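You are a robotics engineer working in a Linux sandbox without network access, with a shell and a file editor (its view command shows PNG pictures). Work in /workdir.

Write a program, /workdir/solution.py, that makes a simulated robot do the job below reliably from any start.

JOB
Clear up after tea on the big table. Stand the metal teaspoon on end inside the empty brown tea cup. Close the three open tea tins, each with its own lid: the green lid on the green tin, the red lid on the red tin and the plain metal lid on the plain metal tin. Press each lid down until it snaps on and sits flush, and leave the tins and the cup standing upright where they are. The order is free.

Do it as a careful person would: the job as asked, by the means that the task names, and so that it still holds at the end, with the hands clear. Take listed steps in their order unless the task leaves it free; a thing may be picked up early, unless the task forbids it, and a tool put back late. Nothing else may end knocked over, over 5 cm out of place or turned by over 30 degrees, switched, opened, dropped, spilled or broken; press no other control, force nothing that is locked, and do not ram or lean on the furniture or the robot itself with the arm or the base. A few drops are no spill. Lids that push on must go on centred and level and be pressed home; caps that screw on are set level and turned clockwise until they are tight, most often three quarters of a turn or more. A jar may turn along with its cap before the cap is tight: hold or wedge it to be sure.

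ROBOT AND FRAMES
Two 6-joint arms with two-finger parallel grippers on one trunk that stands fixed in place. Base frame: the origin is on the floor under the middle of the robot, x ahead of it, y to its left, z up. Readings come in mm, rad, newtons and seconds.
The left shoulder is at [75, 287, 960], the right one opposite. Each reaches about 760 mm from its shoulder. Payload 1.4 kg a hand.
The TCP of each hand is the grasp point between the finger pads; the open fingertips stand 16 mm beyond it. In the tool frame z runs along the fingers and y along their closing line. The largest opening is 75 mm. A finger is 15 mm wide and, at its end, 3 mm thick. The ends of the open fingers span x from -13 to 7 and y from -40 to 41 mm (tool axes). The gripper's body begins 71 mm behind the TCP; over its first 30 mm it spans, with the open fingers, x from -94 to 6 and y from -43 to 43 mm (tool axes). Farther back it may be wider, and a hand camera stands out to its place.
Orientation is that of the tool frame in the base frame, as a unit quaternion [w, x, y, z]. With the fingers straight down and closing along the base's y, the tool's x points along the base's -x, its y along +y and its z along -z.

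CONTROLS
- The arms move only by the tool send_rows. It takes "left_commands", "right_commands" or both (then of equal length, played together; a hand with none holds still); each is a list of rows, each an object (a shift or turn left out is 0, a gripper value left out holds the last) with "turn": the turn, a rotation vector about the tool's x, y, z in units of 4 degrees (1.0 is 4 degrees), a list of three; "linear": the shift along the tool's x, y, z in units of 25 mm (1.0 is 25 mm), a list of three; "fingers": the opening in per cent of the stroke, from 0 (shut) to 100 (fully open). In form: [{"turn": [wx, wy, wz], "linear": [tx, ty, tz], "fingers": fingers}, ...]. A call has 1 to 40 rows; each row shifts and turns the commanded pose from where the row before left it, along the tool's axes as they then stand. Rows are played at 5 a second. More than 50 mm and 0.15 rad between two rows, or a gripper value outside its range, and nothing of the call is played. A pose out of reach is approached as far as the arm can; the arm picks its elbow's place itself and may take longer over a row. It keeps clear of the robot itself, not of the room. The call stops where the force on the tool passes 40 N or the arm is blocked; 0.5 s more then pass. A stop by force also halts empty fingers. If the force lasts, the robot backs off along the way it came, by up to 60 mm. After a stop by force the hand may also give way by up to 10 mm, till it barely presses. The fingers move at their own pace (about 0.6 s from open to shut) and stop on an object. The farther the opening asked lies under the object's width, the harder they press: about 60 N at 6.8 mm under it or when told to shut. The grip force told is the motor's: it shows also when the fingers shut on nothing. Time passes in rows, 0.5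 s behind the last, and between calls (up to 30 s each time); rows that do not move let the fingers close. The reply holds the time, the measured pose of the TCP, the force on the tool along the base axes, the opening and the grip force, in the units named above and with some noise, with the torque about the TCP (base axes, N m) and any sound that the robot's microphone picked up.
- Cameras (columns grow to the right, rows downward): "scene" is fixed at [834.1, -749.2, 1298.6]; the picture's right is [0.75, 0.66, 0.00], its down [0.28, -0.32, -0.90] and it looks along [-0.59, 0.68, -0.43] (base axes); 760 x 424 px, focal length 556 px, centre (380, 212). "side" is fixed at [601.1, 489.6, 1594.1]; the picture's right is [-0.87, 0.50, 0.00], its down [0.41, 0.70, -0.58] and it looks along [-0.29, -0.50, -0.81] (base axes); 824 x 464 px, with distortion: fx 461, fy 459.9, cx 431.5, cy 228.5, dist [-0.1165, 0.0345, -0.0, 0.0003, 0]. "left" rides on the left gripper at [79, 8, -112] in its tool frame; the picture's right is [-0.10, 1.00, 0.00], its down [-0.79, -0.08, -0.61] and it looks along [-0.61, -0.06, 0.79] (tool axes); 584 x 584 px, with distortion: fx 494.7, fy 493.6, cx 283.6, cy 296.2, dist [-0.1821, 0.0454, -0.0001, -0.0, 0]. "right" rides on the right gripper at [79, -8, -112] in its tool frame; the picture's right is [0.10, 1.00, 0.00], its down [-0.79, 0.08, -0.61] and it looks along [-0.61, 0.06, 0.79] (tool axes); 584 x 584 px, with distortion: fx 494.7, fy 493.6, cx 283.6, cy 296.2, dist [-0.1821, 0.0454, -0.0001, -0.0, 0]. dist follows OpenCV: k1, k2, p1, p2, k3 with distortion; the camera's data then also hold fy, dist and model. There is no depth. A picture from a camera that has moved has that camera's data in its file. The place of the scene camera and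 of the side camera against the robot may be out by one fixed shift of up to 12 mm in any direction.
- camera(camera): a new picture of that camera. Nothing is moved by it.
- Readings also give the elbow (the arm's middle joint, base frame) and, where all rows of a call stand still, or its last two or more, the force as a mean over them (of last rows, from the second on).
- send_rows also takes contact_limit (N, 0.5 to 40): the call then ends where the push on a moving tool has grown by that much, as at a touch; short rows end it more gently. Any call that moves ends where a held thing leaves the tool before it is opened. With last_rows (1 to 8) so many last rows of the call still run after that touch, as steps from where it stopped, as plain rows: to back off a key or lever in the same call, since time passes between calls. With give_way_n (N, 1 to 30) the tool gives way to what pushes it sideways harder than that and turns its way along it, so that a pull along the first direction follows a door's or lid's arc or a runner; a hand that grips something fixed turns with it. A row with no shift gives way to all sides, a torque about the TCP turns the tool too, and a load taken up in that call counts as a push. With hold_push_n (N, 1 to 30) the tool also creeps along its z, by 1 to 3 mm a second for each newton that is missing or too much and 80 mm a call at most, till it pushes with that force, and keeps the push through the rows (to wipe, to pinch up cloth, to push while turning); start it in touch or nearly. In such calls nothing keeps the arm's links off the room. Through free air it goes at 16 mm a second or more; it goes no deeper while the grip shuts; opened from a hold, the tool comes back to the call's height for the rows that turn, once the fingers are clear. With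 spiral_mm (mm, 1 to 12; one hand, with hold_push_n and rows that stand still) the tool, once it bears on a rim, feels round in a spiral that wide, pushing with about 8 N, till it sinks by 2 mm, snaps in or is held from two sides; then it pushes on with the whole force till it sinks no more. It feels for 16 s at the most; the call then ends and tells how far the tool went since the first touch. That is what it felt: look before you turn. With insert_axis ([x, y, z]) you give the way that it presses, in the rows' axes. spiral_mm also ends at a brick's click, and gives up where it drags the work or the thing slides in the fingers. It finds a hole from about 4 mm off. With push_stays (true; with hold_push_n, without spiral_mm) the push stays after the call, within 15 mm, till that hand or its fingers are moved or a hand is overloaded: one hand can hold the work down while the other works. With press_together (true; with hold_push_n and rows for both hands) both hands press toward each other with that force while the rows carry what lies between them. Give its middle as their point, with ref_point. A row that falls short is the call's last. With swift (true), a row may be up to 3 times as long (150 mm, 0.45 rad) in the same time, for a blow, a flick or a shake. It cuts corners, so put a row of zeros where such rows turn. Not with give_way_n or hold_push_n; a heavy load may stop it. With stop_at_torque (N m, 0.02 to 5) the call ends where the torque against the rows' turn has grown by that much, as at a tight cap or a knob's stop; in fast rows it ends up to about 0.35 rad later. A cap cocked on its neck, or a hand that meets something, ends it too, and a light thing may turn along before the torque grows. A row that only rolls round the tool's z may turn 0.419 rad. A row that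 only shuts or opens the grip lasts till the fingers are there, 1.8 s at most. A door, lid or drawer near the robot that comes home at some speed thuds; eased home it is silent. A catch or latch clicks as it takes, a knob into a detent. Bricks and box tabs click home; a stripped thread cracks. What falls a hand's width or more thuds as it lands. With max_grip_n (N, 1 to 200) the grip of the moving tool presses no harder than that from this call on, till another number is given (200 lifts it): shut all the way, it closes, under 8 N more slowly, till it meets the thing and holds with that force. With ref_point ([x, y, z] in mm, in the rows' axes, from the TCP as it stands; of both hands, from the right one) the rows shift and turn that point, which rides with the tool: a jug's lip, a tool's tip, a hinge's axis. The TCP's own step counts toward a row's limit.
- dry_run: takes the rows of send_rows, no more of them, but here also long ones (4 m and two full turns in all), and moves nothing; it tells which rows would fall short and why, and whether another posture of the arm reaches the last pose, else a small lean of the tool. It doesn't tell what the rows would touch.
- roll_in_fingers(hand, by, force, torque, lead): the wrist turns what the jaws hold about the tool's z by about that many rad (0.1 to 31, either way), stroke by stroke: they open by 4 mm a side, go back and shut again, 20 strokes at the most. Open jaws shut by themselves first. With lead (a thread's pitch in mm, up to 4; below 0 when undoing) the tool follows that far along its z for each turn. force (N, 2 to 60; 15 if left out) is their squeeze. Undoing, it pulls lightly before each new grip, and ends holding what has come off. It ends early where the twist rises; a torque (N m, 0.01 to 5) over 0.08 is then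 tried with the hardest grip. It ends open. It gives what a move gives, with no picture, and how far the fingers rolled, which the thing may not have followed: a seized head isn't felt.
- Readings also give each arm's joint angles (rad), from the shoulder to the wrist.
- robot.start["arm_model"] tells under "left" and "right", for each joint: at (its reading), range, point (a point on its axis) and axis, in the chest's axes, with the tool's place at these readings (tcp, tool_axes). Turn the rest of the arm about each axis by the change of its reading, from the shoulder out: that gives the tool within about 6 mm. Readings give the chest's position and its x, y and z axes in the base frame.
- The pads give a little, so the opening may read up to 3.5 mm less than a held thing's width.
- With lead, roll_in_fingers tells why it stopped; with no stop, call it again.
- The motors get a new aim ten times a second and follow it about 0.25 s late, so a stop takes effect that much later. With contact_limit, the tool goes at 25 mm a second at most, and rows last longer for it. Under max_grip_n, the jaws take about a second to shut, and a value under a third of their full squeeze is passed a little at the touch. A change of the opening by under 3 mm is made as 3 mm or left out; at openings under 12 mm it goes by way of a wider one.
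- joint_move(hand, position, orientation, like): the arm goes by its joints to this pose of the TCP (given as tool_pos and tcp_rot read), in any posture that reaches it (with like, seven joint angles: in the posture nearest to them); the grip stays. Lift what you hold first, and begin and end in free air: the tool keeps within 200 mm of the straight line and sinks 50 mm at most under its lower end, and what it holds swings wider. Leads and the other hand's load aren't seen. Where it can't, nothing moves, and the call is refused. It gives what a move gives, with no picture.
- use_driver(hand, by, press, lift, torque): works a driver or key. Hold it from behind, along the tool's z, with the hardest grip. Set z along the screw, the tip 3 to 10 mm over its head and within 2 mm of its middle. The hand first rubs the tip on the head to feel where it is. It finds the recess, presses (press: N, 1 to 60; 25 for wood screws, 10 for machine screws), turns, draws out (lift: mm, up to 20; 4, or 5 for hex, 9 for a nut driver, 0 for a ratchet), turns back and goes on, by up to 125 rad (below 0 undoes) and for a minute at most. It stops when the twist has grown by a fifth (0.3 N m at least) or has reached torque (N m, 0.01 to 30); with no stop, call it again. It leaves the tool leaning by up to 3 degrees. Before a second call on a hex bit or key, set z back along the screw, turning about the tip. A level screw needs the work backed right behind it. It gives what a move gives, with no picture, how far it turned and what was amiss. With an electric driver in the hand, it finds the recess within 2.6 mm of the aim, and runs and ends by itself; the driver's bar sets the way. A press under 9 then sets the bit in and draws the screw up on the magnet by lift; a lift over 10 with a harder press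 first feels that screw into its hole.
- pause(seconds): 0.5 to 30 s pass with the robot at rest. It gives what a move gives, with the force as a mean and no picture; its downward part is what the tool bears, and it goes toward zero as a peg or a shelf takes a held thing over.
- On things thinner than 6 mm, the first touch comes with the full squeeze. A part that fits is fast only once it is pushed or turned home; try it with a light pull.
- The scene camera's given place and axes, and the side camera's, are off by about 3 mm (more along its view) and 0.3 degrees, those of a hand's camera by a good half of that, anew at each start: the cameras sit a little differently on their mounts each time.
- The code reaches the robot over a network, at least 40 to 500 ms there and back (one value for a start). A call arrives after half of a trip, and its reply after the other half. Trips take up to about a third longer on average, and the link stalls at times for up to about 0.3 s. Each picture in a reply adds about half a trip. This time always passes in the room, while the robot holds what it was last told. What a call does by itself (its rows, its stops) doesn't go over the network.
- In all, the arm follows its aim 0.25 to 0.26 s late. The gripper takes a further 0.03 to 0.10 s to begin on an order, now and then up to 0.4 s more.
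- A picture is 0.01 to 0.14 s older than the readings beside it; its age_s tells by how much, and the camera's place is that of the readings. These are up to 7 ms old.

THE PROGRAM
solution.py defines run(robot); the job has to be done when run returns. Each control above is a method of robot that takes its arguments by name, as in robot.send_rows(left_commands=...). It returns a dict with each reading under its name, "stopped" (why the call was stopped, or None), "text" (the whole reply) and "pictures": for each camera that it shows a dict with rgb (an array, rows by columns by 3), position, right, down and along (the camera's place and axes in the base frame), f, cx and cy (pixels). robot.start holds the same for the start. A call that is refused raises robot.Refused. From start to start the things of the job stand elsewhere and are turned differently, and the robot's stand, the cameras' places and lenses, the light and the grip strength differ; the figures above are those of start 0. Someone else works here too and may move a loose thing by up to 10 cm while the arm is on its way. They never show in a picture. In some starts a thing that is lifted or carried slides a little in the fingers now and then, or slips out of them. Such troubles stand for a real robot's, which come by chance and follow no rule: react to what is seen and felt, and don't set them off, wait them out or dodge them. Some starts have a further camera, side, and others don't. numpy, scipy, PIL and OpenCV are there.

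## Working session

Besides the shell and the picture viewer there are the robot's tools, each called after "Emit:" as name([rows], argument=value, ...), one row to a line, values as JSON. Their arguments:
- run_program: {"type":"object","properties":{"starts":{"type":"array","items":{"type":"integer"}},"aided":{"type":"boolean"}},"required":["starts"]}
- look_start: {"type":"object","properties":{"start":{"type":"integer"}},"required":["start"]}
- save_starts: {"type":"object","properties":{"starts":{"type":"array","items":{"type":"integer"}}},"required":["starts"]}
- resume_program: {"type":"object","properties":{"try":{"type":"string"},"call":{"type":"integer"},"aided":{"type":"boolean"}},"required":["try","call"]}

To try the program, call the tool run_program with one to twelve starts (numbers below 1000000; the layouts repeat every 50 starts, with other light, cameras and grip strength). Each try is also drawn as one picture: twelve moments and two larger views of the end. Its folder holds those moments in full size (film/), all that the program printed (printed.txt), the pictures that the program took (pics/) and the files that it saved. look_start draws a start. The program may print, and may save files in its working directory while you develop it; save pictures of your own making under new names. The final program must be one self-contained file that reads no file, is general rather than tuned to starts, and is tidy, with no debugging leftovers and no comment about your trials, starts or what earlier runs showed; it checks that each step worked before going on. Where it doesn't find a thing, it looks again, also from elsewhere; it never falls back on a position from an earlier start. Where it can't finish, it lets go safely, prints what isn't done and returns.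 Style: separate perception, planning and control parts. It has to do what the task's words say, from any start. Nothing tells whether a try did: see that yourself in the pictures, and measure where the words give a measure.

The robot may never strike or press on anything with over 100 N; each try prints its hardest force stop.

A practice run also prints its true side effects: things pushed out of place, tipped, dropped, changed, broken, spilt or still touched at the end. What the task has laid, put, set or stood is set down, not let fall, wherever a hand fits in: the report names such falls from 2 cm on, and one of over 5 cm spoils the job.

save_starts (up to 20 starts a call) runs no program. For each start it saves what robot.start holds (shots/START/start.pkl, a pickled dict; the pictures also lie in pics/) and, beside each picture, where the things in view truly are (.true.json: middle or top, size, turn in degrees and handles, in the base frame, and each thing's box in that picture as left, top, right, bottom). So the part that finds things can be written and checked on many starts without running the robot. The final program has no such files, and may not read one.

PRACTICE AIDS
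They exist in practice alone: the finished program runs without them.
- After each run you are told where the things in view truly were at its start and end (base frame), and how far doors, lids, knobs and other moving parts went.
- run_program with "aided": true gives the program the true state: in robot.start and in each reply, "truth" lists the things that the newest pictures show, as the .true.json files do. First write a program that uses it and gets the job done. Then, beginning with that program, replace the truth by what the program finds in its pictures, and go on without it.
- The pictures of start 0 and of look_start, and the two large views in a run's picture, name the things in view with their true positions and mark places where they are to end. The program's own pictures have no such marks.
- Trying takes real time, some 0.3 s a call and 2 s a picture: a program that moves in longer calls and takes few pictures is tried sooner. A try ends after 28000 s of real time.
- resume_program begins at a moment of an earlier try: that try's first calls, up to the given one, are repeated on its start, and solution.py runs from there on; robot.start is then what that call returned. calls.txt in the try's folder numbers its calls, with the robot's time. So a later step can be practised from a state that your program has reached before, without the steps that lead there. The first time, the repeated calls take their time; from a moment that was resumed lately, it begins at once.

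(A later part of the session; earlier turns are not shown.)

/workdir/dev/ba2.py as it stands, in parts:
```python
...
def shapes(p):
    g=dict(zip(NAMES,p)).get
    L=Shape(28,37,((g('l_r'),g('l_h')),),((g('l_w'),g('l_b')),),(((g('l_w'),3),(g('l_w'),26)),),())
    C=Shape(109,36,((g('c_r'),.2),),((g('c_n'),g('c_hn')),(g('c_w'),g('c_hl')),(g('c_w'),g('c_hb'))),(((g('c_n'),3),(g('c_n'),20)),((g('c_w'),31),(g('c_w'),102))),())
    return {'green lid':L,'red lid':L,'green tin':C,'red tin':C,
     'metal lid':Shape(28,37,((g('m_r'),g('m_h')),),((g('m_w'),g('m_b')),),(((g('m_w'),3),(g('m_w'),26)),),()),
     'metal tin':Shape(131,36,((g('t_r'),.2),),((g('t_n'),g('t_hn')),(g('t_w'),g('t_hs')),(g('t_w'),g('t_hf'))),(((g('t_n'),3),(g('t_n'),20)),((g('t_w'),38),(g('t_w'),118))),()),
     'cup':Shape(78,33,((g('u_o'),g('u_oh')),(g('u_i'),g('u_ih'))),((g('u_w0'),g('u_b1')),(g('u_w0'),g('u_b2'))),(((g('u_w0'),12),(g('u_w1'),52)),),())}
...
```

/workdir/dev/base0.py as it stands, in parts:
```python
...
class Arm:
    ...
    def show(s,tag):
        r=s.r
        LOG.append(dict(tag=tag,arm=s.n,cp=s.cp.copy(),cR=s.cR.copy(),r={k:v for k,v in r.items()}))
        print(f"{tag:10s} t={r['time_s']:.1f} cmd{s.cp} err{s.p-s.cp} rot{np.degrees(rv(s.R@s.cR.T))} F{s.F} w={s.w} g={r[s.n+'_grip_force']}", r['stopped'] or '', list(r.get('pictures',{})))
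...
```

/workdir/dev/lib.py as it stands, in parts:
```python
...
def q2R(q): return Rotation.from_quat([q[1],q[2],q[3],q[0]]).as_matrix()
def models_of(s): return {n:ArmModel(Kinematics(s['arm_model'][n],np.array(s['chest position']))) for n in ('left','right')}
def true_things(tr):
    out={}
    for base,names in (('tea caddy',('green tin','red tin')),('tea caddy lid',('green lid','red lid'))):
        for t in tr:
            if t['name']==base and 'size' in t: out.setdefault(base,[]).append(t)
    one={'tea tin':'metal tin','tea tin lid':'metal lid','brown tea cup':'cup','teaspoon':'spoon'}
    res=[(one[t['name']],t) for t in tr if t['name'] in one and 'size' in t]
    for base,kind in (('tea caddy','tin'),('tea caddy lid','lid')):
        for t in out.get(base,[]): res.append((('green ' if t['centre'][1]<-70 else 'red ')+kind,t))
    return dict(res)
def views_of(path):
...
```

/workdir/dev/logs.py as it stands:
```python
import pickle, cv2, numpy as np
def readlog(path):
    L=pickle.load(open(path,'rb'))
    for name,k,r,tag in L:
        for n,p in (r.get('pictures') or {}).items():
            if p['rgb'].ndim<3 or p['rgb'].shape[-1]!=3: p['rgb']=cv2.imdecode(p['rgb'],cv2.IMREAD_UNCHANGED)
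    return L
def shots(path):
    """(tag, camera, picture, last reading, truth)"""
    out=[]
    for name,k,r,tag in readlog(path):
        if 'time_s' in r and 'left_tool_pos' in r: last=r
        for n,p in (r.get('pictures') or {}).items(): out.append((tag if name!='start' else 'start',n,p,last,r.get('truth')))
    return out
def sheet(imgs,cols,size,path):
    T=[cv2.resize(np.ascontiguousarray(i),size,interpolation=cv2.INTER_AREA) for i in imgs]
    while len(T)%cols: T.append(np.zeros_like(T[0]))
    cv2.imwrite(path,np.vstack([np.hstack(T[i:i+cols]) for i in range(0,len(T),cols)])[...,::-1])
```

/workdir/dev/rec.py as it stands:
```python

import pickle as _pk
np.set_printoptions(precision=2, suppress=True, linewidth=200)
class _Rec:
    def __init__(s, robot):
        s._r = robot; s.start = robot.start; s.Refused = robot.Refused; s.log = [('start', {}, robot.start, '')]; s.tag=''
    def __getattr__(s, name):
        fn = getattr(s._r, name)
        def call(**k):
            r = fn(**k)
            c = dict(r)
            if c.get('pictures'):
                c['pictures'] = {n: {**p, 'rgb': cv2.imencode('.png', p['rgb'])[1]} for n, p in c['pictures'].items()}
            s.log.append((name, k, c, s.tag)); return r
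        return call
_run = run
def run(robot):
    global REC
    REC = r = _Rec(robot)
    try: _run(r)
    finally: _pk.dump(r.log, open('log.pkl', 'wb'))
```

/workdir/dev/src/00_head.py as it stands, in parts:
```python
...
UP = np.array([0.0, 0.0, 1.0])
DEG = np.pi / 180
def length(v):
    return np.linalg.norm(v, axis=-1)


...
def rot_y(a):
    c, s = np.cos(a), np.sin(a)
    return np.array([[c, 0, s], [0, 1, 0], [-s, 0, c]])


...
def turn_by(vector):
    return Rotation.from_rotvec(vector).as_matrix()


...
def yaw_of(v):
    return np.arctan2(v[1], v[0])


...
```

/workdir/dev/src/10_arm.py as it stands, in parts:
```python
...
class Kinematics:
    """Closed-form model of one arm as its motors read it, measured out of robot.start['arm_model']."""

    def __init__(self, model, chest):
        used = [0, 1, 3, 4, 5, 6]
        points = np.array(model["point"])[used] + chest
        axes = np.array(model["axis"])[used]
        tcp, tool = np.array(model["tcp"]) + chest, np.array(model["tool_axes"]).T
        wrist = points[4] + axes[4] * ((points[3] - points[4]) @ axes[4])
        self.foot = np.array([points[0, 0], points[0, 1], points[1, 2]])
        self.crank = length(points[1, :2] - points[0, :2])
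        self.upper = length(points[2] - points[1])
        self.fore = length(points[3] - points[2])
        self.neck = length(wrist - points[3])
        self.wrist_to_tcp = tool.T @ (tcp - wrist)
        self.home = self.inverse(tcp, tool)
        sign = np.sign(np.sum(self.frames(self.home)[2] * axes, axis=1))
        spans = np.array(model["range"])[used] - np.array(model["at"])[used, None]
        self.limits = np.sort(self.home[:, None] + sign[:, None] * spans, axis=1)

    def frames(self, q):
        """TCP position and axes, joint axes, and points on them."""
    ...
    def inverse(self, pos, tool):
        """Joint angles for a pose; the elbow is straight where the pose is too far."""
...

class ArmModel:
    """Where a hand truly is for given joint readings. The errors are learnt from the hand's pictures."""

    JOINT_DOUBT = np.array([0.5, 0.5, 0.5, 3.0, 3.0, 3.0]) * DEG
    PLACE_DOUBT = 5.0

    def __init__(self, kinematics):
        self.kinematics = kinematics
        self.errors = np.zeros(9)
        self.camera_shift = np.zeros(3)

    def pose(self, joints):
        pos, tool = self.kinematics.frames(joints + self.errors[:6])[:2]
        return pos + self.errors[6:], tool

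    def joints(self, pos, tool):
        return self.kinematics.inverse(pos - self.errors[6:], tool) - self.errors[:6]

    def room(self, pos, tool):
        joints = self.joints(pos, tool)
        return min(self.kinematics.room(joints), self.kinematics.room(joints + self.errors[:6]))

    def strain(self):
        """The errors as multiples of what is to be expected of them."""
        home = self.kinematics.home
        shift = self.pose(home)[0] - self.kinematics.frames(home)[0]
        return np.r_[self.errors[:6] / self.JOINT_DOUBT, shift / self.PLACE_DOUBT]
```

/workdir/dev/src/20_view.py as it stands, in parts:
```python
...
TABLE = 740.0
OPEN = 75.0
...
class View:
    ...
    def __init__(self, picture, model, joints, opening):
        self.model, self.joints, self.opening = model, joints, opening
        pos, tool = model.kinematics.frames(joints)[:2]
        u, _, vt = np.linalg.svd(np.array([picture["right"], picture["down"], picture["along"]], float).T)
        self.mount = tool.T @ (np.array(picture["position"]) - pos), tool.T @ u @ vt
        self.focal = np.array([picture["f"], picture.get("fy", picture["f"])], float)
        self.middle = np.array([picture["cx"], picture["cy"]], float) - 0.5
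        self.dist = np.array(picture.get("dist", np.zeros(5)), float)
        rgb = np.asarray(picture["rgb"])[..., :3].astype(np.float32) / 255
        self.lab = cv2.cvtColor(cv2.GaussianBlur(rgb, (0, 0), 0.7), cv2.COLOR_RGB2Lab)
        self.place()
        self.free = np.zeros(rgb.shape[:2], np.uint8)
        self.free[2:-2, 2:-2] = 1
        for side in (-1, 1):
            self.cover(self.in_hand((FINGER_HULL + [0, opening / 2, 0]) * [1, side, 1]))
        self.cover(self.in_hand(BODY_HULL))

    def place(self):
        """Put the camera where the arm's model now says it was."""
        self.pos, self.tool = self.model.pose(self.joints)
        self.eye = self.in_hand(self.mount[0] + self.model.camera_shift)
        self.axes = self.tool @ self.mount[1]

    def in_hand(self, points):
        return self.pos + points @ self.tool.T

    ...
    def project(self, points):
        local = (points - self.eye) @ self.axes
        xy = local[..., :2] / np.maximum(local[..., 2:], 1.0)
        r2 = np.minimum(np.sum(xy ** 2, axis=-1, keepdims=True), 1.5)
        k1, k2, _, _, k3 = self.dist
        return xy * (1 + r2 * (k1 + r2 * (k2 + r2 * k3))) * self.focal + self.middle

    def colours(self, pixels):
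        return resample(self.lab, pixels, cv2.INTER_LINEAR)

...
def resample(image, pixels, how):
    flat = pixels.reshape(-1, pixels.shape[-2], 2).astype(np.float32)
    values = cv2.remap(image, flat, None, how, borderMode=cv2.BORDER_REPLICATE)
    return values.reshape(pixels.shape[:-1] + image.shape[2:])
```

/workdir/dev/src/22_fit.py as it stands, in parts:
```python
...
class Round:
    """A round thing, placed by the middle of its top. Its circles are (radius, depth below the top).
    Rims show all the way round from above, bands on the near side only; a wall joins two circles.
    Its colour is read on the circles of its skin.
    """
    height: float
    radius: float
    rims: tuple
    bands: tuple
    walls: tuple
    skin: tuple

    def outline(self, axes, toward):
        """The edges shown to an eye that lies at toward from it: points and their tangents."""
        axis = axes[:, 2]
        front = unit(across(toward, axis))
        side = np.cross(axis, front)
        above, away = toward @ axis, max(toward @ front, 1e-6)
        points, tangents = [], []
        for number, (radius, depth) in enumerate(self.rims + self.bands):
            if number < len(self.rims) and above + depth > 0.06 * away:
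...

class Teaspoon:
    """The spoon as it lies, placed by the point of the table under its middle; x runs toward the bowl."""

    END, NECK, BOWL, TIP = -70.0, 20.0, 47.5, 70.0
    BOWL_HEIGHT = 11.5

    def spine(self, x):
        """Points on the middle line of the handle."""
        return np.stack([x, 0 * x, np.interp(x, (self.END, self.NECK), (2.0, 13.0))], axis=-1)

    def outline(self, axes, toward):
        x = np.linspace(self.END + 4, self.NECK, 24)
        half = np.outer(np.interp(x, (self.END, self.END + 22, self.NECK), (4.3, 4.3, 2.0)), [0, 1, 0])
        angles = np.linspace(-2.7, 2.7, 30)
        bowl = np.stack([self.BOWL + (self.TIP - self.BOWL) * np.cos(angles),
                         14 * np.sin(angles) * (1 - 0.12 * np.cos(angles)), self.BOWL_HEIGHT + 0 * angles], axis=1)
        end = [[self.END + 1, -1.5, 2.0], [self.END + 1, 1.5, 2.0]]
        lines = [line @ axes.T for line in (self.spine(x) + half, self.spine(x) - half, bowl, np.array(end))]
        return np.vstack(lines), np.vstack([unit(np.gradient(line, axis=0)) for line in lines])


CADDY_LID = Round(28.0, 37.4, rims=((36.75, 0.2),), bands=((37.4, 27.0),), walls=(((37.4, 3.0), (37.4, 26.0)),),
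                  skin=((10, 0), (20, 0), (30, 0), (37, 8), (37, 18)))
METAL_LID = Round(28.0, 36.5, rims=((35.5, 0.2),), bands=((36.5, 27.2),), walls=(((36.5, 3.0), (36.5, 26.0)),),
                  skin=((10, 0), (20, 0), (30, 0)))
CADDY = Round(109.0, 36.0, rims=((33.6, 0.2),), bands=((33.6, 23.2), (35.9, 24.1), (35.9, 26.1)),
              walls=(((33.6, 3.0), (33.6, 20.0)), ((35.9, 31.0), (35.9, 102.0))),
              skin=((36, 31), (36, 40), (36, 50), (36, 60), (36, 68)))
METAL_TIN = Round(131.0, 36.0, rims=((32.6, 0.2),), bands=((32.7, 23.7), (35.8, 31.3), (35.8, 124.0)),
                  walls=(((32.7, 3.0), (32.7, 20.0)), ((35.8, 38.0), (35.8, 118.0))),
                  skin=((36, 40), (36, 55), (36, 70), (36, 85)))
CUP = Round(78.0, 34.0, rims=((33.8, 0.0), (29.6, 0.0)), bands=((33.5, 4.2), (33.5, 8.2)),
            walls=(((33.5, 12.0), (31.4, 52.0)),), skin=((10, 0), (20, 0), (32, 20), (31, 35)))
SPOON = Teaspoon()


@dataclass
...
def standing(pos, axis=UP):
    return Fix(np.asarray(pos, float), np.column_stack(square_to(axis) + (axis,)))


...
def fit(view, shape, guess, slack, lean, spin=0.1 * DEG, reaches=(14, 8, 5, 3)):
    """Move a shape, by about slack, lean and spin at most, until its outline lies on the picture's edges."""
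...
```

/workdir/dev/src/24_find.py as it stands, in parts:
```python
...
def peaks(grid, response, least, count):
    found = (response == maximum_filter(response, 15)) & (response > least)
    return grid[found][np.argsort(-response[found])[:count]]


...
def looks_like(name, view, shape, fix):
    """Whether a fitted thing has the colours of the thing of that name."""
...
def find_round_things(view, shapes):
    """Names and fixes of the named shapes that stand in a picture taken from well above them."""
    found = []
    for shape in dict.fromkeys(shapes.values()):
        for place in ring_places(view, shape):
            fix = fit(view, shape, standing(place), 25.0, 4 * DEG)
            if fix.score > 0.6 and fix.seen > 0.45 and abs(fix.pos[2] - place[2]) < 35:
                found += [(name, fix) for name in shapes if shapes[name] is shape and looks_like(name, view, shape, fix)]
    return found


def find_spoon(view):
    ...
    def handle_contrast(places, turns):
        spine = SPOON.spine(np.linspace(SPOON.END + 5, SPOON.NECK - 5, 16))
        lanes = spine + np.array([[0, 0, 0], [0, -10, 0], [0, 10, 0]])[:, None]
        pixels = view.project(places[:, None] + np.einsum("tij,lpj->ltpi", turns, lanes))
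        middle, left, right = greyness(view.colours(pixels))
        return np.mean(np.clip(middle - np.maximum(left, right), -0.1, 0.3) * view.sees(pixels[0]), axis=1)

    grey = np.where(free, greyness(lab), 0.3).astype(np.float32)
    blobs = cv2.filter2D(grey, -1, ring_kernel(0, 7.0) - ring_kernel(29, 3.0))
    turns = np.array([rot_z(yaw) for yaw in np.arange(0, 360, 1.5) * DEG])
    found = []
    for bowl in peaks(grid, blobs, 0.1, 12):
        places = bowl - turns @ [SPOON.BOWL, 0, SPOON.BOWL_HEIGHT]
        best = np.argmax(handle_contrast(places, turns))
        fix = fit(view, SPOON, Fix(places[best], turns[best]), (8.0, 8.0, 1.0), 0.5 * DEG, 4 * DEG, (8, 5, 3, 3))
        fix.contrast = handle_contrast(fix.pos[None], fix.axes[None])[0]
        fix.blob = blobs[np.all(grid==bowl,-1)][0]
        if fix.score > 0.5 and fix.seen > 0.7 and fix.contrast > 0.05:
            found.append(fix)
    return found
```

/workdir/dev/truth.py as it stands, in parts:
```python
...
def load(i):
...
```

```bash
cd /workdir; cat > dev/t12.py <<'E'
exec(open('/workdir/dev/lib.py').read())
A=[];B=[];T=[]
for st in (2,3,7,9,11,14):
    M,V=views_of(f'/workdir/runs/009_start{st}/log.pkl')
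    for n in M:
        W=[v for v in V if v.arm==n]; L=np.mean([v.lab[...,0] for v in W],0); v=W[0]
        ys=np.arange(-5,12,.05); a=[];b=[];t=[]
        for s in (-1,1):
            for z in (12,6,0,-6,-12):
                for x,out,sg in ((-7+(z-16)*13/28,a,-1),(7,b,1)):
                    P=np.c_[x+0*ys,s*(37.5+ys),z+0*ys]
                    p=np.mean([resample(L,w.project(w.in_hand(P)),cv2.INTER_LINEAR) for w in W],0)
                    g=sg*(p[12:]-p[:-12]); out.append(ys[6+np.argmax(g)])
        a=np.array(a).reshape(2,5); b=np.array(b).reshape(2,5); A.append(a.mean(0)); B.append(b.mean(0))
        print(st,n,'inner',(a[1]-a[0])/2,'outer',(b[1]-b[0])/2)
print(np.median(A,0),np.std(A,0),np.median(B,0),np.std(B,0))
E
python dev/t12.py
```

```text
2 left inner [1.3  1.42 1.5  1.57 1.6 ] outer [1.4  1.45 1.42 1.4  1.37]
2 right inner [0.55 0.5  0.4  0.27 0.17] outer [0.62 0.57 0.52 0.6  0.57]
3 left inner [-1.2  -1.05 -0.9  -0.8  -0.67] outer [-0.97 -1.   -0.95 -0.95 -0.97]
3 right inner [0.55 0.4  0.37 0.25 0.1 ] outer [0.4  0.37 0.42 0.4  0.4 ]
7 left inner [1.17 1.27 1.3  1.42 1.5 ] outer [1.17 1.22 1.3  1.27 1.27]
7 right inner [1.87 1.85 1.67 1.62 1.37] outer [1.97 1.87 1.9  1.95 1.6 ]
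9 left inner [-0.02  0.12  0.22  0.27  0.47] outer [0.17 0.25 0.25 0.27 0.22]
9 right inner [0.62 0.52 0.52 0.32 0.27] outer [0.57 0.57 0.62 0.65 0.62]
11 left inner [1.05 1.1  1.25 1.32 1.5 ] outer [-1.05  1.35  1.27  1.37  1.32]
11 right inner [1.05 0.95 0.9  0.75 0.62] outer [0.97 1.   0.9  1.   0.95]
14 left inner [-1.87 -1.72 -1.57 -1.42 -1.3 ] outer [-1.77 -1.75 -1.75 -1.75 -1.77]
14 right inner [1.52 1.3  1.25 1.17 1.07] outer [1.45 1.45 1.47 1.47 1.47]
[ 0.49  0.02 -0.45 -0.79 -0.99] [0.39 0.39 0.4  0.39 0.39] [3.41 4.09 5.19 6.27 7.46] [1.07 0.93 0.93 0.94 1.05]
```

```bash
cd /workdir; cat > dev/t13.py <<'E'
exec(open('/workdir/dev/lib.py').read())
for st in (2,3,7,9,11,14):
    L=readlog(f'/workdir/runs/009_start{st}/log.pkl'); s=L[0][2]; M=models_of(s)
    for n in M:
        K=M[n].kinematics; p=np.array(s[n+'_tool_pos']); R=q2R(s[n+'_tcp_rot']); D=[];S=[];still=[]
        for name,k,r,tag in L[1:]:
            if name!='send_rows' or n+'_commands' not in k: continue
            Q=[K.inverse(p,R)]
            for row in k[n+'_commands']:
                p=p+R@np.array(row.get('linear',[0,0,0]))*25; R=R@turn_by(np.array(row.get('turn',[0,0,0]))*4*DEG)
                if 'turn' in row: Q.append(K.inverse(p,R))
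            q=K.inverse(np.array(r[n+'_tool_pos']),q2R(r[n+'_tcp_rot']))
            dq=Q[-1]-Q[-2]; D.append((Q[-1]-q)*1000); S.append(np.where(abs(dq)>.012,np.sign(dq),0))
        D=np.array(D);S=np.array(S); o=[]
        for j in range(6):
            a=D[S[:,j]>0,j]; b=D[S[:,j]<0,j]
            o.append(f"{a.mean():5.1f}±{a.std():3.1f}/{b.mean():5.1f}±{b.std():3.1f}" if len(a) and len(b) else ' '*19)
        print(st,n[0],' | '.join(o))
E
python dev/t13.py
```

```text
2 l   2.6±2.4/  0.6±3.0 |   8.3±10.1/-10.3±5.8 |   7.9±10.9/-12.1±14.9 |   9.0±8.0/ -4.2±7.4 |   6.8±2.0/ -4.2±1.7 |   7.1±2.7/ -1.6±3.7
2 r   2.6±3.1/  1.5±1.4 |   8.6±8.6/-11.0±6.2 |   7.6±4.4/-13.2±13.4 |   7.6±4.3/ -2.9±5.9 |   6.5±0.4/ -6.1±0.8 |   9.0±2.3/ -2.0±3.3
3 l   5.2±1.5/ -3.5±0.8 |  10.2±3.9/-11.7±3.1 |   4.3±4.7/ -8.1±6.2 |   4.8±4.4/ -2.2±3.4 |   8.9±1.7/ -3.5±0.0 |   5.0±2.1/ -6.5±3.2
3 r   3.0±3.0/  2.1±2.7 |   8.0±5.3/-13.8±6.8 |   6.5±5.4/-10.9±8.9 |  10.6±5.5/ -4.2±4.7 |   7.9±2.6/ -0.6±4.0 |   4.2±2.1/  2.1±4.2
7 l   2.5±1.6/ -3.3±1.9 |   9.8±3.5/-11.7±2.2 |   5.9±4.2/-12.2±3.9 |   8.2±3.0/ -3.0±2.6 |   5.6±3.5/ -5.5±0.7 |   7.1±4.2/ -4.6±1.5
7 r   2.8±2.2/ -3.1±2.9 |   8.0±3.9/-13.9±3.9 |   7.4±2.1/ -8.5±6.5 |   7.9±5.5/ -2.8±2.1 |   0.9±2.2/ -6.3±1.1 |   4.4±0.9/ -1.1±0.6
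9 l   3.4±4.6/  0.6±0.5 |   6.4±4.5/-13.3±2.0 |  10.7±4.2/ -9.3±5.5 |   7.2±2.6/ -3.0±4.5 |                     |   8.2±5.1/ -5.2±2.6
9 r   1.2±4.3/ -2.5±5.4 |   8.3±5.6/ -9.7±5.6 |   3.2±4.5/-14.9±4.9 |  10.8±4.7/ -1.5±4.5 |   3.7±0.1/ -3.7±3.2 |   4.8±1.2/ -5.1±2.9
11 l   3.2±2.1/  0.8±6.0 |  -0.2±10.3/ -7.3±5.6 |   5.8±15.2/  3.9±15.1 |  -3.2±9.7/ -3.8±6.9 |   6.1±4.8/ -2.1±0.0 |   5.4±4.2/ -2.3±5.3
11 r   2.3±2.7/ -6.3±2.8 |   6.6±3.6/ -9.0±2.4 |   4.2±4.2/-11.5±8.2 |  14.4±10.6/ -2.3±5.0 |   1.6±3.7/ -7.2±1.3 |   4.1±3.9/ -4.7±2.8
14 l   0.5±1.0/ -1.6±3.1 |   4.4±5.8/-14.7±5.0 |  12.9±5.5/  1.6±17.3 |   1.4±9.9/ -6.8±5.3 |   8.4±2.0/ -2.1±2.5 |   8.7±0.2/ -5.8±2.9
14 r  -0.8±3.3/ -1.1±2.2 |   8.4±4.6/-11.5±6.7 |   7.1±6.7/ -8.0±5.4 |   5.2±5.0/ -9.6±4.3 |   3.9±2.7/ -7.2±2.1 |   3.4±2.5/ -2.4±1.6
```

```bash
cd /workdir; python - <<'E'
import pickle
L=pickle.load(open('runs/008_start0/log.pkl','rb'))
for e in L:
    r=e['r']
    if 'heard' in r['text'] or r['stopped']:
        print(e['tag'],list(r.keys())); print(r['stopped']); print('\n'.join(l[:200] for l in r['text'].split('\n') if not l.startswith('truth'))); print()
E
grep -n "'start'" -r dev/rec.py; head -c 600 runs/009_start2/calls.txt
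```

```text
F12 ['stopped', 'text', 'time_s', 'left_tool_pos', 'left_tcp_rot', 'left_force', 'left_mean force', 'left_moment', 'left_grip_width', 'left_grip_force', 'left_joint angles', 'left_elbow', 'right_tool_pos', 'right_tcp_rot', 'right_force', 'right_mean force', 'right_moment', 'right_grip_width', 'right_grip_force', 'right_joint angles', 'right_elbow', "right joints allow a turn about the tool's z of", 'chest position', 'chest axes', 'heard', 'truth', 'pictures']
None
time_s: 47.4
left_tool_pos: [254.9, 100.5, 1008.7]
left_tcp_rot: [0.002, 0.001, 1.0, 0.003]
left_force: [0.8, 0.3, 0.1]
left_mean force: [0.03, 0.31, -0.28]
left_moment: [0.0, 0.0, 0.02]
left_grip_width: 75.0
left_grip_force: 0.0
left_joint angles: [0.7, 0.155, 0.0, 1.543, 1.445, 1.578, 0.698]
left_elbow: [106.0, 260.9, 1220.9]
right_tool_pos: [539.7, -261.2, 841.3]
right_tcp_rot: [0.255, -0.002, 0.967, -0.008]
right_force: [-4.9, -1.0, 12.8]
right_mean force: [-4.31, -0.89, 13.11]
right_moment: [0.23, 0.3, 0.08]
right_grip_width: 73.3
right_grip_force: 60.3
right_joint angles: [0.094, 0.613, 0.0, 1.623, 0.393, 1.63, 0.073]
right_elbow: [230.9, -283.9, 1175.8]
right joints allow a turn about the tool's z of: [1.92, -2.094]
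chest position: [0.0, 0.1, 959.9]
chest axes: [[1.0, 0.0, 0.0003], [0.0, 1.0, -0.0001], [-0.0003, 0.0001, 1.0]]
heard: snap

F32 ['stopped', 'text', 'time_s', 'left_tool_pos', 'left_tcp_rot', 'left_force', 'left_moment', 'left_grip_width', 'left_grip_force', 'left_joint angles', 'left_elbow', 'right_tool_pos', 'right_tcp_rot', 'right_force', 'right_moment', 'right_grip_width', 'right_grip_force', 'right_joint angles', 'right_elbow', "right joints allow a turn about the tool's z of", 'chest position', 'chest axes', 'stops so far', 'stopped in row 3 (right hand)', 'truth', 'pictures']
stopped in row 3 (right hand): the arm was blocked; the commanded pose is now the measured one
time_s: 56.4
left_tool_pos: [254.9, 100.5, 1008.7]
left_tcp_rot: [0.002, 0.001, 1.0, 0.003]
left_force: [0.0, -0.2, 0.2]
left_moment: [-0.01, 0.0, 0.03]
left_grip_width: 75.0
left_grip_force: 0.0
left_joint angles: [0.7, 0.155, 0.0, 1.543, 1.445, 1.578, 0.698]
left_elbow: [106.0, 260.9, 1220.9]
right_tool_pos: [542.0, -261.7, 841.9]
right_tcp_rot: [0.268, -0.001, 0.963, -0.001]
right_force: [1.2, -0.4, 3.7]
right_moment: [0.08, 0.22, -0.03]
right_grip_width: 73.3
right_grip_force: 60.0
right_joint angles: [0.089, 0.6, 0.0, 1.651, 0.349, 1.616, 0.073]
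right_elbow: [227.9, -284.9, 1178.0]
right joints allow a turn about the tool's z of: [1.92, -2.094]
chest position: [-0.1, 0.2, 959.9]
chest axes: [[1.0, 0.0, 0.0001], [0.0, 1.0, 0.0], [-0.0001, 0.0, 1.0]]
stops so far: 1
stopped in row 3 (right hand): the arm was blocked; the commanded pose is now the measured one

6:        s._r = robot; s.start = robot.start; s.Refused = robot.Refused; s.log = [('start', {}, robot.start, '')]; s.tag=''
1 2.2 s send_rows
2 3.6 s send_rows
3 5.0 s send_rows
4 5.1 s camera
5 7.0 s send_rows
6 7.1 s camera
7 9.2 s send_rows
8 9.3 s camera
9 11.0 s send_rows
10 11.1 s camera
11 13.1 s send_rows
12 14.9 s send_rows
13 15.0 s camera
14 16.3 s send_rows
15 17.7 s send_rows
16 19.2 s send_rows
17 19.3 s camera
18 20.2 s send_rows
19 21.4 s send_rows
20 22.8 s send_rows
21 22.9 s camera
22 23.8 s send_rows
23 25.8 s send_rows
24 27.2 s send_rows
25 27.3 s camera
26 28.2 s send_rows
27 30.2 s send_rows
28 31.6 s send_rows
29 31.7 s camera
30 33.6 s send_rows
31 33.7 s camera
32 35.8 s send_rows
33 35.9
```

```bash
cd /workdir; df -h . | tail -1; du -sh runs; python - <<'E'
import sys; sys.path.insert(0,'dev')
from logs import *
L=readlog('runs/009_start2/log.pkl')
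for i,(n,k,r,t) in enumerate(L[:12]):
    if n=='camera':
        im=cv2.imread(f'runs/009_start2/pics/{i+1:03d}_left.png')
        print(i,im is not None and np.abs(im[...,::-1].astype(int)-r['pictures']['left']['rgb']).max())
print(L[0][2].keys())
E
python - <<'E'
p='/workdir/dev/src/10_arm.py'; s=open(p).read()
a=s.index('class ArmModel')
s=s[:a]+'''def read_pose(reply, side):
    w, x, y, z = reply[f"{side}_tcp_rot"]
    return np.array(reply[f"{side}_tool_pos"], float), Rotation.from_quat([x, y, z, w]).as_matrix()


def camera_pose(picture):
    u, _, vt = np.linalg.svd(np.array([picture["right"], picture["down"], picture["along"]], float).T)
    return np.array(picture["position"], float), u @ vt


class ArmModel:
    """Where a hand truly is for given joint readings. The errors are learnt from the hand's pictures."""

    JOINT_DOUBT = np.array([0.5, 0.5, 0.5, 3.0, 3.0, 3.0]) * DEG
    PLACE_DOUBT = 5.0

    def __init__(self, start, side):
        self.side = side
        self.kinematics = Kinematics(start["arm_model"][side], np.array(start["chest position"]))
        pos, tool = read_pose(start, side)
        eye, axes = camera_pose(start["pictures"][side])
        self.camera_place, self.camera_axes = (eye - pos) @ tool, tool.T @ axes
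        self.camera_shift = np.zeros(3)
        self.errors = np.zeros(9)

    def pose(self, joints):
        pos, tool = self.kinematics.frames(joints + self.errors[:6])[:2]
        return pos + self.errors[6:], tool

    def joints(self, pos, tool):
        return self.kinematics.inverse(pos - self.errors[6:], tool) - self.errors[:6]

    def joints_in(self, picture):
        """The joint readings at which the hand took a picture."""
        eye, axes = camera_pose(picture)
        tool = axes @ self.camera_axes.T
        return self.kinematics.inverse(eye - tool @ self.camera_place, tool)

    def room(self, pos, tool):
        joints = self.joints(pos, tool)
        return min(self.kinematics.room(joints), self.kinematics.room(joints + self.errors[:6]))

    def bearing(self, place):
        """The yaw of a place as seen from the arm's foot."""
        return yaw_of(place - self.kinematics.foot)

    def strain(self):
        """The errors as multiples of what is to be expected of them."""
        home = self.kinematics.home
        shift = self.pose(home)[0] - self.kinematics.frames(home)[0]
        return np.r_[self.errors[:6] / self.JOINT_DOUBT, shift / self.PLACE_DOUBT]


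'''
open(p,'w').write(s)
p='/workdir/dev/src/20_view.py'; s=open(p).read()
a=s.index('    def __init__'); b=s.index('        self.focal =')
s=s[:a]+'''    def __init__(self, picture, model, opening):
        self.model, self.joints = model, model.joints_in(picture)
'''+s[b:]
s=s.replace("self.in_hand(self.mount[0] + self.model.camera_shift)","self.in_hand(self.model.camera_place + self.model.camera_shift)").replace("self.tool @ self.mount[1]","self.tool @ self.model.camera_axes")
s+='''def centre_camera(model, views):
    """Correct the camera's place along the closing line, by where the dark open fingers show."""
    z = np.linspace(-10, 12, 12)
    inner = np.stack([np.interp(z, (-12, 16), (-20, -7)), np.interp(z, (-12, 12), (-1.1, 0.4)), z], axis=1)
    outer = np.stack([7 + 0 * z, np.interp(z, (-12, 12), (7.4, 3.2)), z], axis=1)
    shifts = np.multiply.outer(np.arange(-4, 4, 0.1), [0, 1, 0])
    contrast = np.zeros(len(shifts))
    for view, side, (edge, outward) in product(views, (-1, 1), ((inner, -1), (outer, 1))):
        for off in (-0.7, 0.7):
            line = (edge + [0, OPEN / 2 + off * outward, 0]) * [1, side, 1]
            light = view.colours(view.project(view.in_hand(line + shifts[:, None])))[..., 0]
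            contrast += np.sign(off) * light.mean(axis=1)
    model.camera_shift -= shifts[np.argmax(cv2.blur(contrast[:, None], (1, 9)))]
    for view in views:
        view.place()


'''
open(p,'w').write(s)
p='/workdir/dev/src/24_find.py'; s=open(p).read()
a=s.index('        fix.contrast =')
s=s[:a]+'''        if fix.score > 0.6 and fix.seen > 0.7 and handle_contrast(fix.pos[None], fix.axes[None])[0] > 0.2:
            found.append(fix)
    return max(found, key=lambda fix: fix.score, default=None)


def best_fit(view, shape, guesses, slack, lean):
    return max((fit(view, shape, guess, slack, lean) for guess in guesses), key=lambda fix: fix.score)


def find_close_by(view, name, shape, top):
    """The fix of a standing thing that a close picture shows within some millimetres of top, or None."""
    guesses = [standing(top + [x, y, 0]) for x, y in product((-12, -4, 4, 12), repeat=2)]
    fix = best_fit(view, shape, guesses, (8.0, 8.0, 4.0), 1.5 * DEG)
    return fix if fix.score > 0.5 and fix.seen > 0.3 and looks_like(name, view, shape, fix) else None


def find_in_hand(view, shape, top, axis):
    """The fix of a held lid, which may have slid or turned from top and axis (tool frame), or None."""
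    guesses = [standing(view.in_hand(top + [x, 0, z]), view.tool @ rot_y(turn * DEG) @ axis)
               for x, z, turn in product((-6, 0, 6), (-6, 0, 6), (-12, 0, 12))]
    fix = best_fit(view, shape, guesses, 5.0, 6 * DEG)
    return fix if fix.score > 0.5 else None


'''
s=s.replace("peaks(grid, blobs, 0.1, 12)","peaks(grid, blobs, 0.25, 12)")
s=s.replace("if fix.score > 0.6 and fix.seen > 0.45 and","if fix.score > shape.least_score and fix.seen > 0.45 and")
open(p,'w').write(s)
p='/workdir/dev/src/22_fit.py'; s=open(p).read()
s=s.replace("    skin: tuple\n","    skin: tuple\n    least_score: float = 0.68\n").replace("(37, 8), (37, 18)))","(37, 8), (37, 18)), least_score=0.75)")
s=s.replace('''class Teaspoon:''','''def closed(tin, lid):
    """The shape of a tin with its lid pressed home."""
    def lowered(circles):
        return tuple((radius, depth + LID_RISE) for radius, depth in circles)

    return Round(tin.height + LID_RISE, lid.radius, lid.rims, lid.bands + lowered(tin.bands[2:]),
                 lid.walls + (lowered(tin.walls[-1]),), lowered(tin.skin))


class Teaspoon:''').replace("SPOON = Teaspoon()\n","SPOON = Teaspoon()\nLID_RISE = 4.0\n")
open(p,'w').write(s)
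E
cat > dev/src/26_scene.py <<'E'
# ============================================================ perception: the scene

class Sighting:
    """A standing thing as one picture shows it, kept in the camera's own frame."""

    def __init__(self, name, view, shape, fix):
        self.name, self.view, self.shape, self.seen = name, view, shape, fix.seen
        self.top, self.axis = (fix.pos - view.eye) @ view.axes, fix.axis @ view.axes
        range_doubt = np.r_[0.008 * (fix.pos - view.eye), 0.0, 0.0]
        spread = fix.spread[:5, :5] + np.outer(range_doubt, range_doubt) + np.diag([0.8] * 3 + [0.4 * DEG] * 2) ** 2
        self.whiten = np.linalg.inv(np.linalg.cholesky(spread[2:, 2:]))
        self.gain = spread[:2, 2:] @ np.linalg.inv(spread[2:, 2:])

    def measure(self):
        """Its top if it stands upright on the table, and by how many sigmas the picture says otherwise."""
        top, axis = self.view.eye + self.view.axes @ self.top, self.view.axes @ self.axis
        amiss = np.array([top[2] - TABLE - self.shape.height, axis[0], axis[1]])
        return np.append(top[:2] - self.gain @ amiss, TABLE + self.shape.height), self.whiten @ amiss


def calibrate(models, sightings):
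    """Find the arms' errors with which things stand upright on the table and stay put between pictures."""
    sure = [s for s in sightings if s.seen > 0.55]
    views = {s.view for s in sure}
    pairs = []
    for late, sighting in enumerate(sure):
        pairs += [(early, late) for early in range(late) if sure[early].name == sighting.name][-2:]

    def residuals(errors):
        for model, own in zip(models, errors.reshape(len(models), -1)):
            model.errors = own
        for view in views:
            view.place()
        measures = [s.measure() for s in sure]
        return np.concatenate([model.strain() for model in models] + [amiss for _, amiss in measures]
                              + [(measures[a][0] - measures[b][0])[:2] / 2.0 for a, b in pairs])

    errors = np.concatenate([model.errors for model in models])
    scale = np.tile([DEG] * 6 + [3.0] * 3, len(models))
    for tolerance in (8.0, 2.0):
        errors = least_squares(residuals, errors, x_scale=scale, loss="cauchy", f_scale=tolerance, ftol=1e-3).x
    residuals(errors)
    for sighting in sightings:
        sighting.view.place()


class Scene:
    """What is known of the table: where the top of each round thing, and the spoon, were last seen."""

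    def __init__(self, models):
        self.models = models
        self.shapes = {"green lid": CADDY_LID, "red lid": CADDY_LID, "metal lid": METAL_LID,
                       "green tin": CADDY, "red tin": CADDY, "metal tin": METAL_TIN, "cup": CUP}
        self.sightings = []
        self.places = {}
        self.spoon = None

    def take_in(self, views):
        """Learn from pictures taken from above; gives the names of the things found in them."""
        fresh = [Sighting(name, view, self.shapes[name], fix)
                 for view in views for name, fix in find_round_things(view, self.shapes)]
        found = self.add(fresh)
        for view in views:
            view.place()
        spoon = max(filter(None, map(find_spoon, views)), key=lambda fix: fix.score, default=None)
        if spoon:
            self.spoon = spoon
            found.add("spoon")
        return found

    def add(self, fresh):
        self.sightings += fresh
        calibrate(self.models, self.sightings)
        found = set()
        for sighting in fresh:
            top, amiss = sighting.measure()
            if length(amiss) < 5:
                self.places[sighting.name] = top
                found.add(sighting.name)
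        return found

    def confirm(self, view, name):
        """The exact fix of a thing in a close picture, or None if it is not where it was."""
        shape = self.shapes[name]
        fix = find_close_by(view, name, shape, self.places[name])
        if fix is None:
            return None
        sighting = Sighting(name, view, shape, fix)
        self.add([sighting])
        view.place()
        return fit(view, shape, standing(sighting.measure()[0]), (3.0, 3.0, 1.5), 0.5 * DEG, reaches=(8, 5, 3))

    def place_of(self, name):
        if name == "spoon":
            return self.spoon.pos if self.spoon else None
        return self.places.get(name)

    def forget(self, name):
        if name == "spoon":
            self.spoon = None
        self.places.pop(name, None)

    def put_together(self, lid, tin):
        self.shapes[tin] = closed(self.shapes[tin], self.shapes.pop(lid))
        self.places[tin] = self.places[tin] + LID_RISE * UP
        self.forget(lid)

    def posts(self, *but):
        """The things as upright cylinders: rows of x, y, radius and the top's height."""
        rows = [(*top[:2], self.shapes[name].radius, top[2]) for name, top in self.places.items() if name not in but]
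        if self.spoon and "spoon" not in but:
            rows += [(*(self.spoon.pos + x * self.spoon.axes[:, 0])[:2], radius, TABLE + 14)
                     for x, radius in ((-60, 10), (-40, 10), (-20, 10), (0, 10), (20, 10), (40, 15), (55, 15))]
        return np.array(rows).reshape(-1, 4)


E
```

```text
/dev/vda        252G  2.3G   79G   3% /
275M	runs
4 0
6 0
8 0
10 False
dict_keys(['stopped', 'text', 'time_s', 'left_tool_pos', 'left_tcp_rot', 'left_force', 'left_moment', 'left_grip_width', 'left_grip_force', 'left_joint angles', 'left_elbow', 'right_tool_pos', 'right_tcp_rot', 'right_force', 'right_moment', 'right_grip_width', 'right_grip_force', 'right_joint angles', 'right_elbow', 'chest position', 'chest axes', 'truth', 'pictures', 'arm_model'])[ WARN:0@0.202] global loadsave.cpp:275 findDecoder imread_('runs/009_start2/pics/011_left.png'): can't open/read file: check file path/integrity
```

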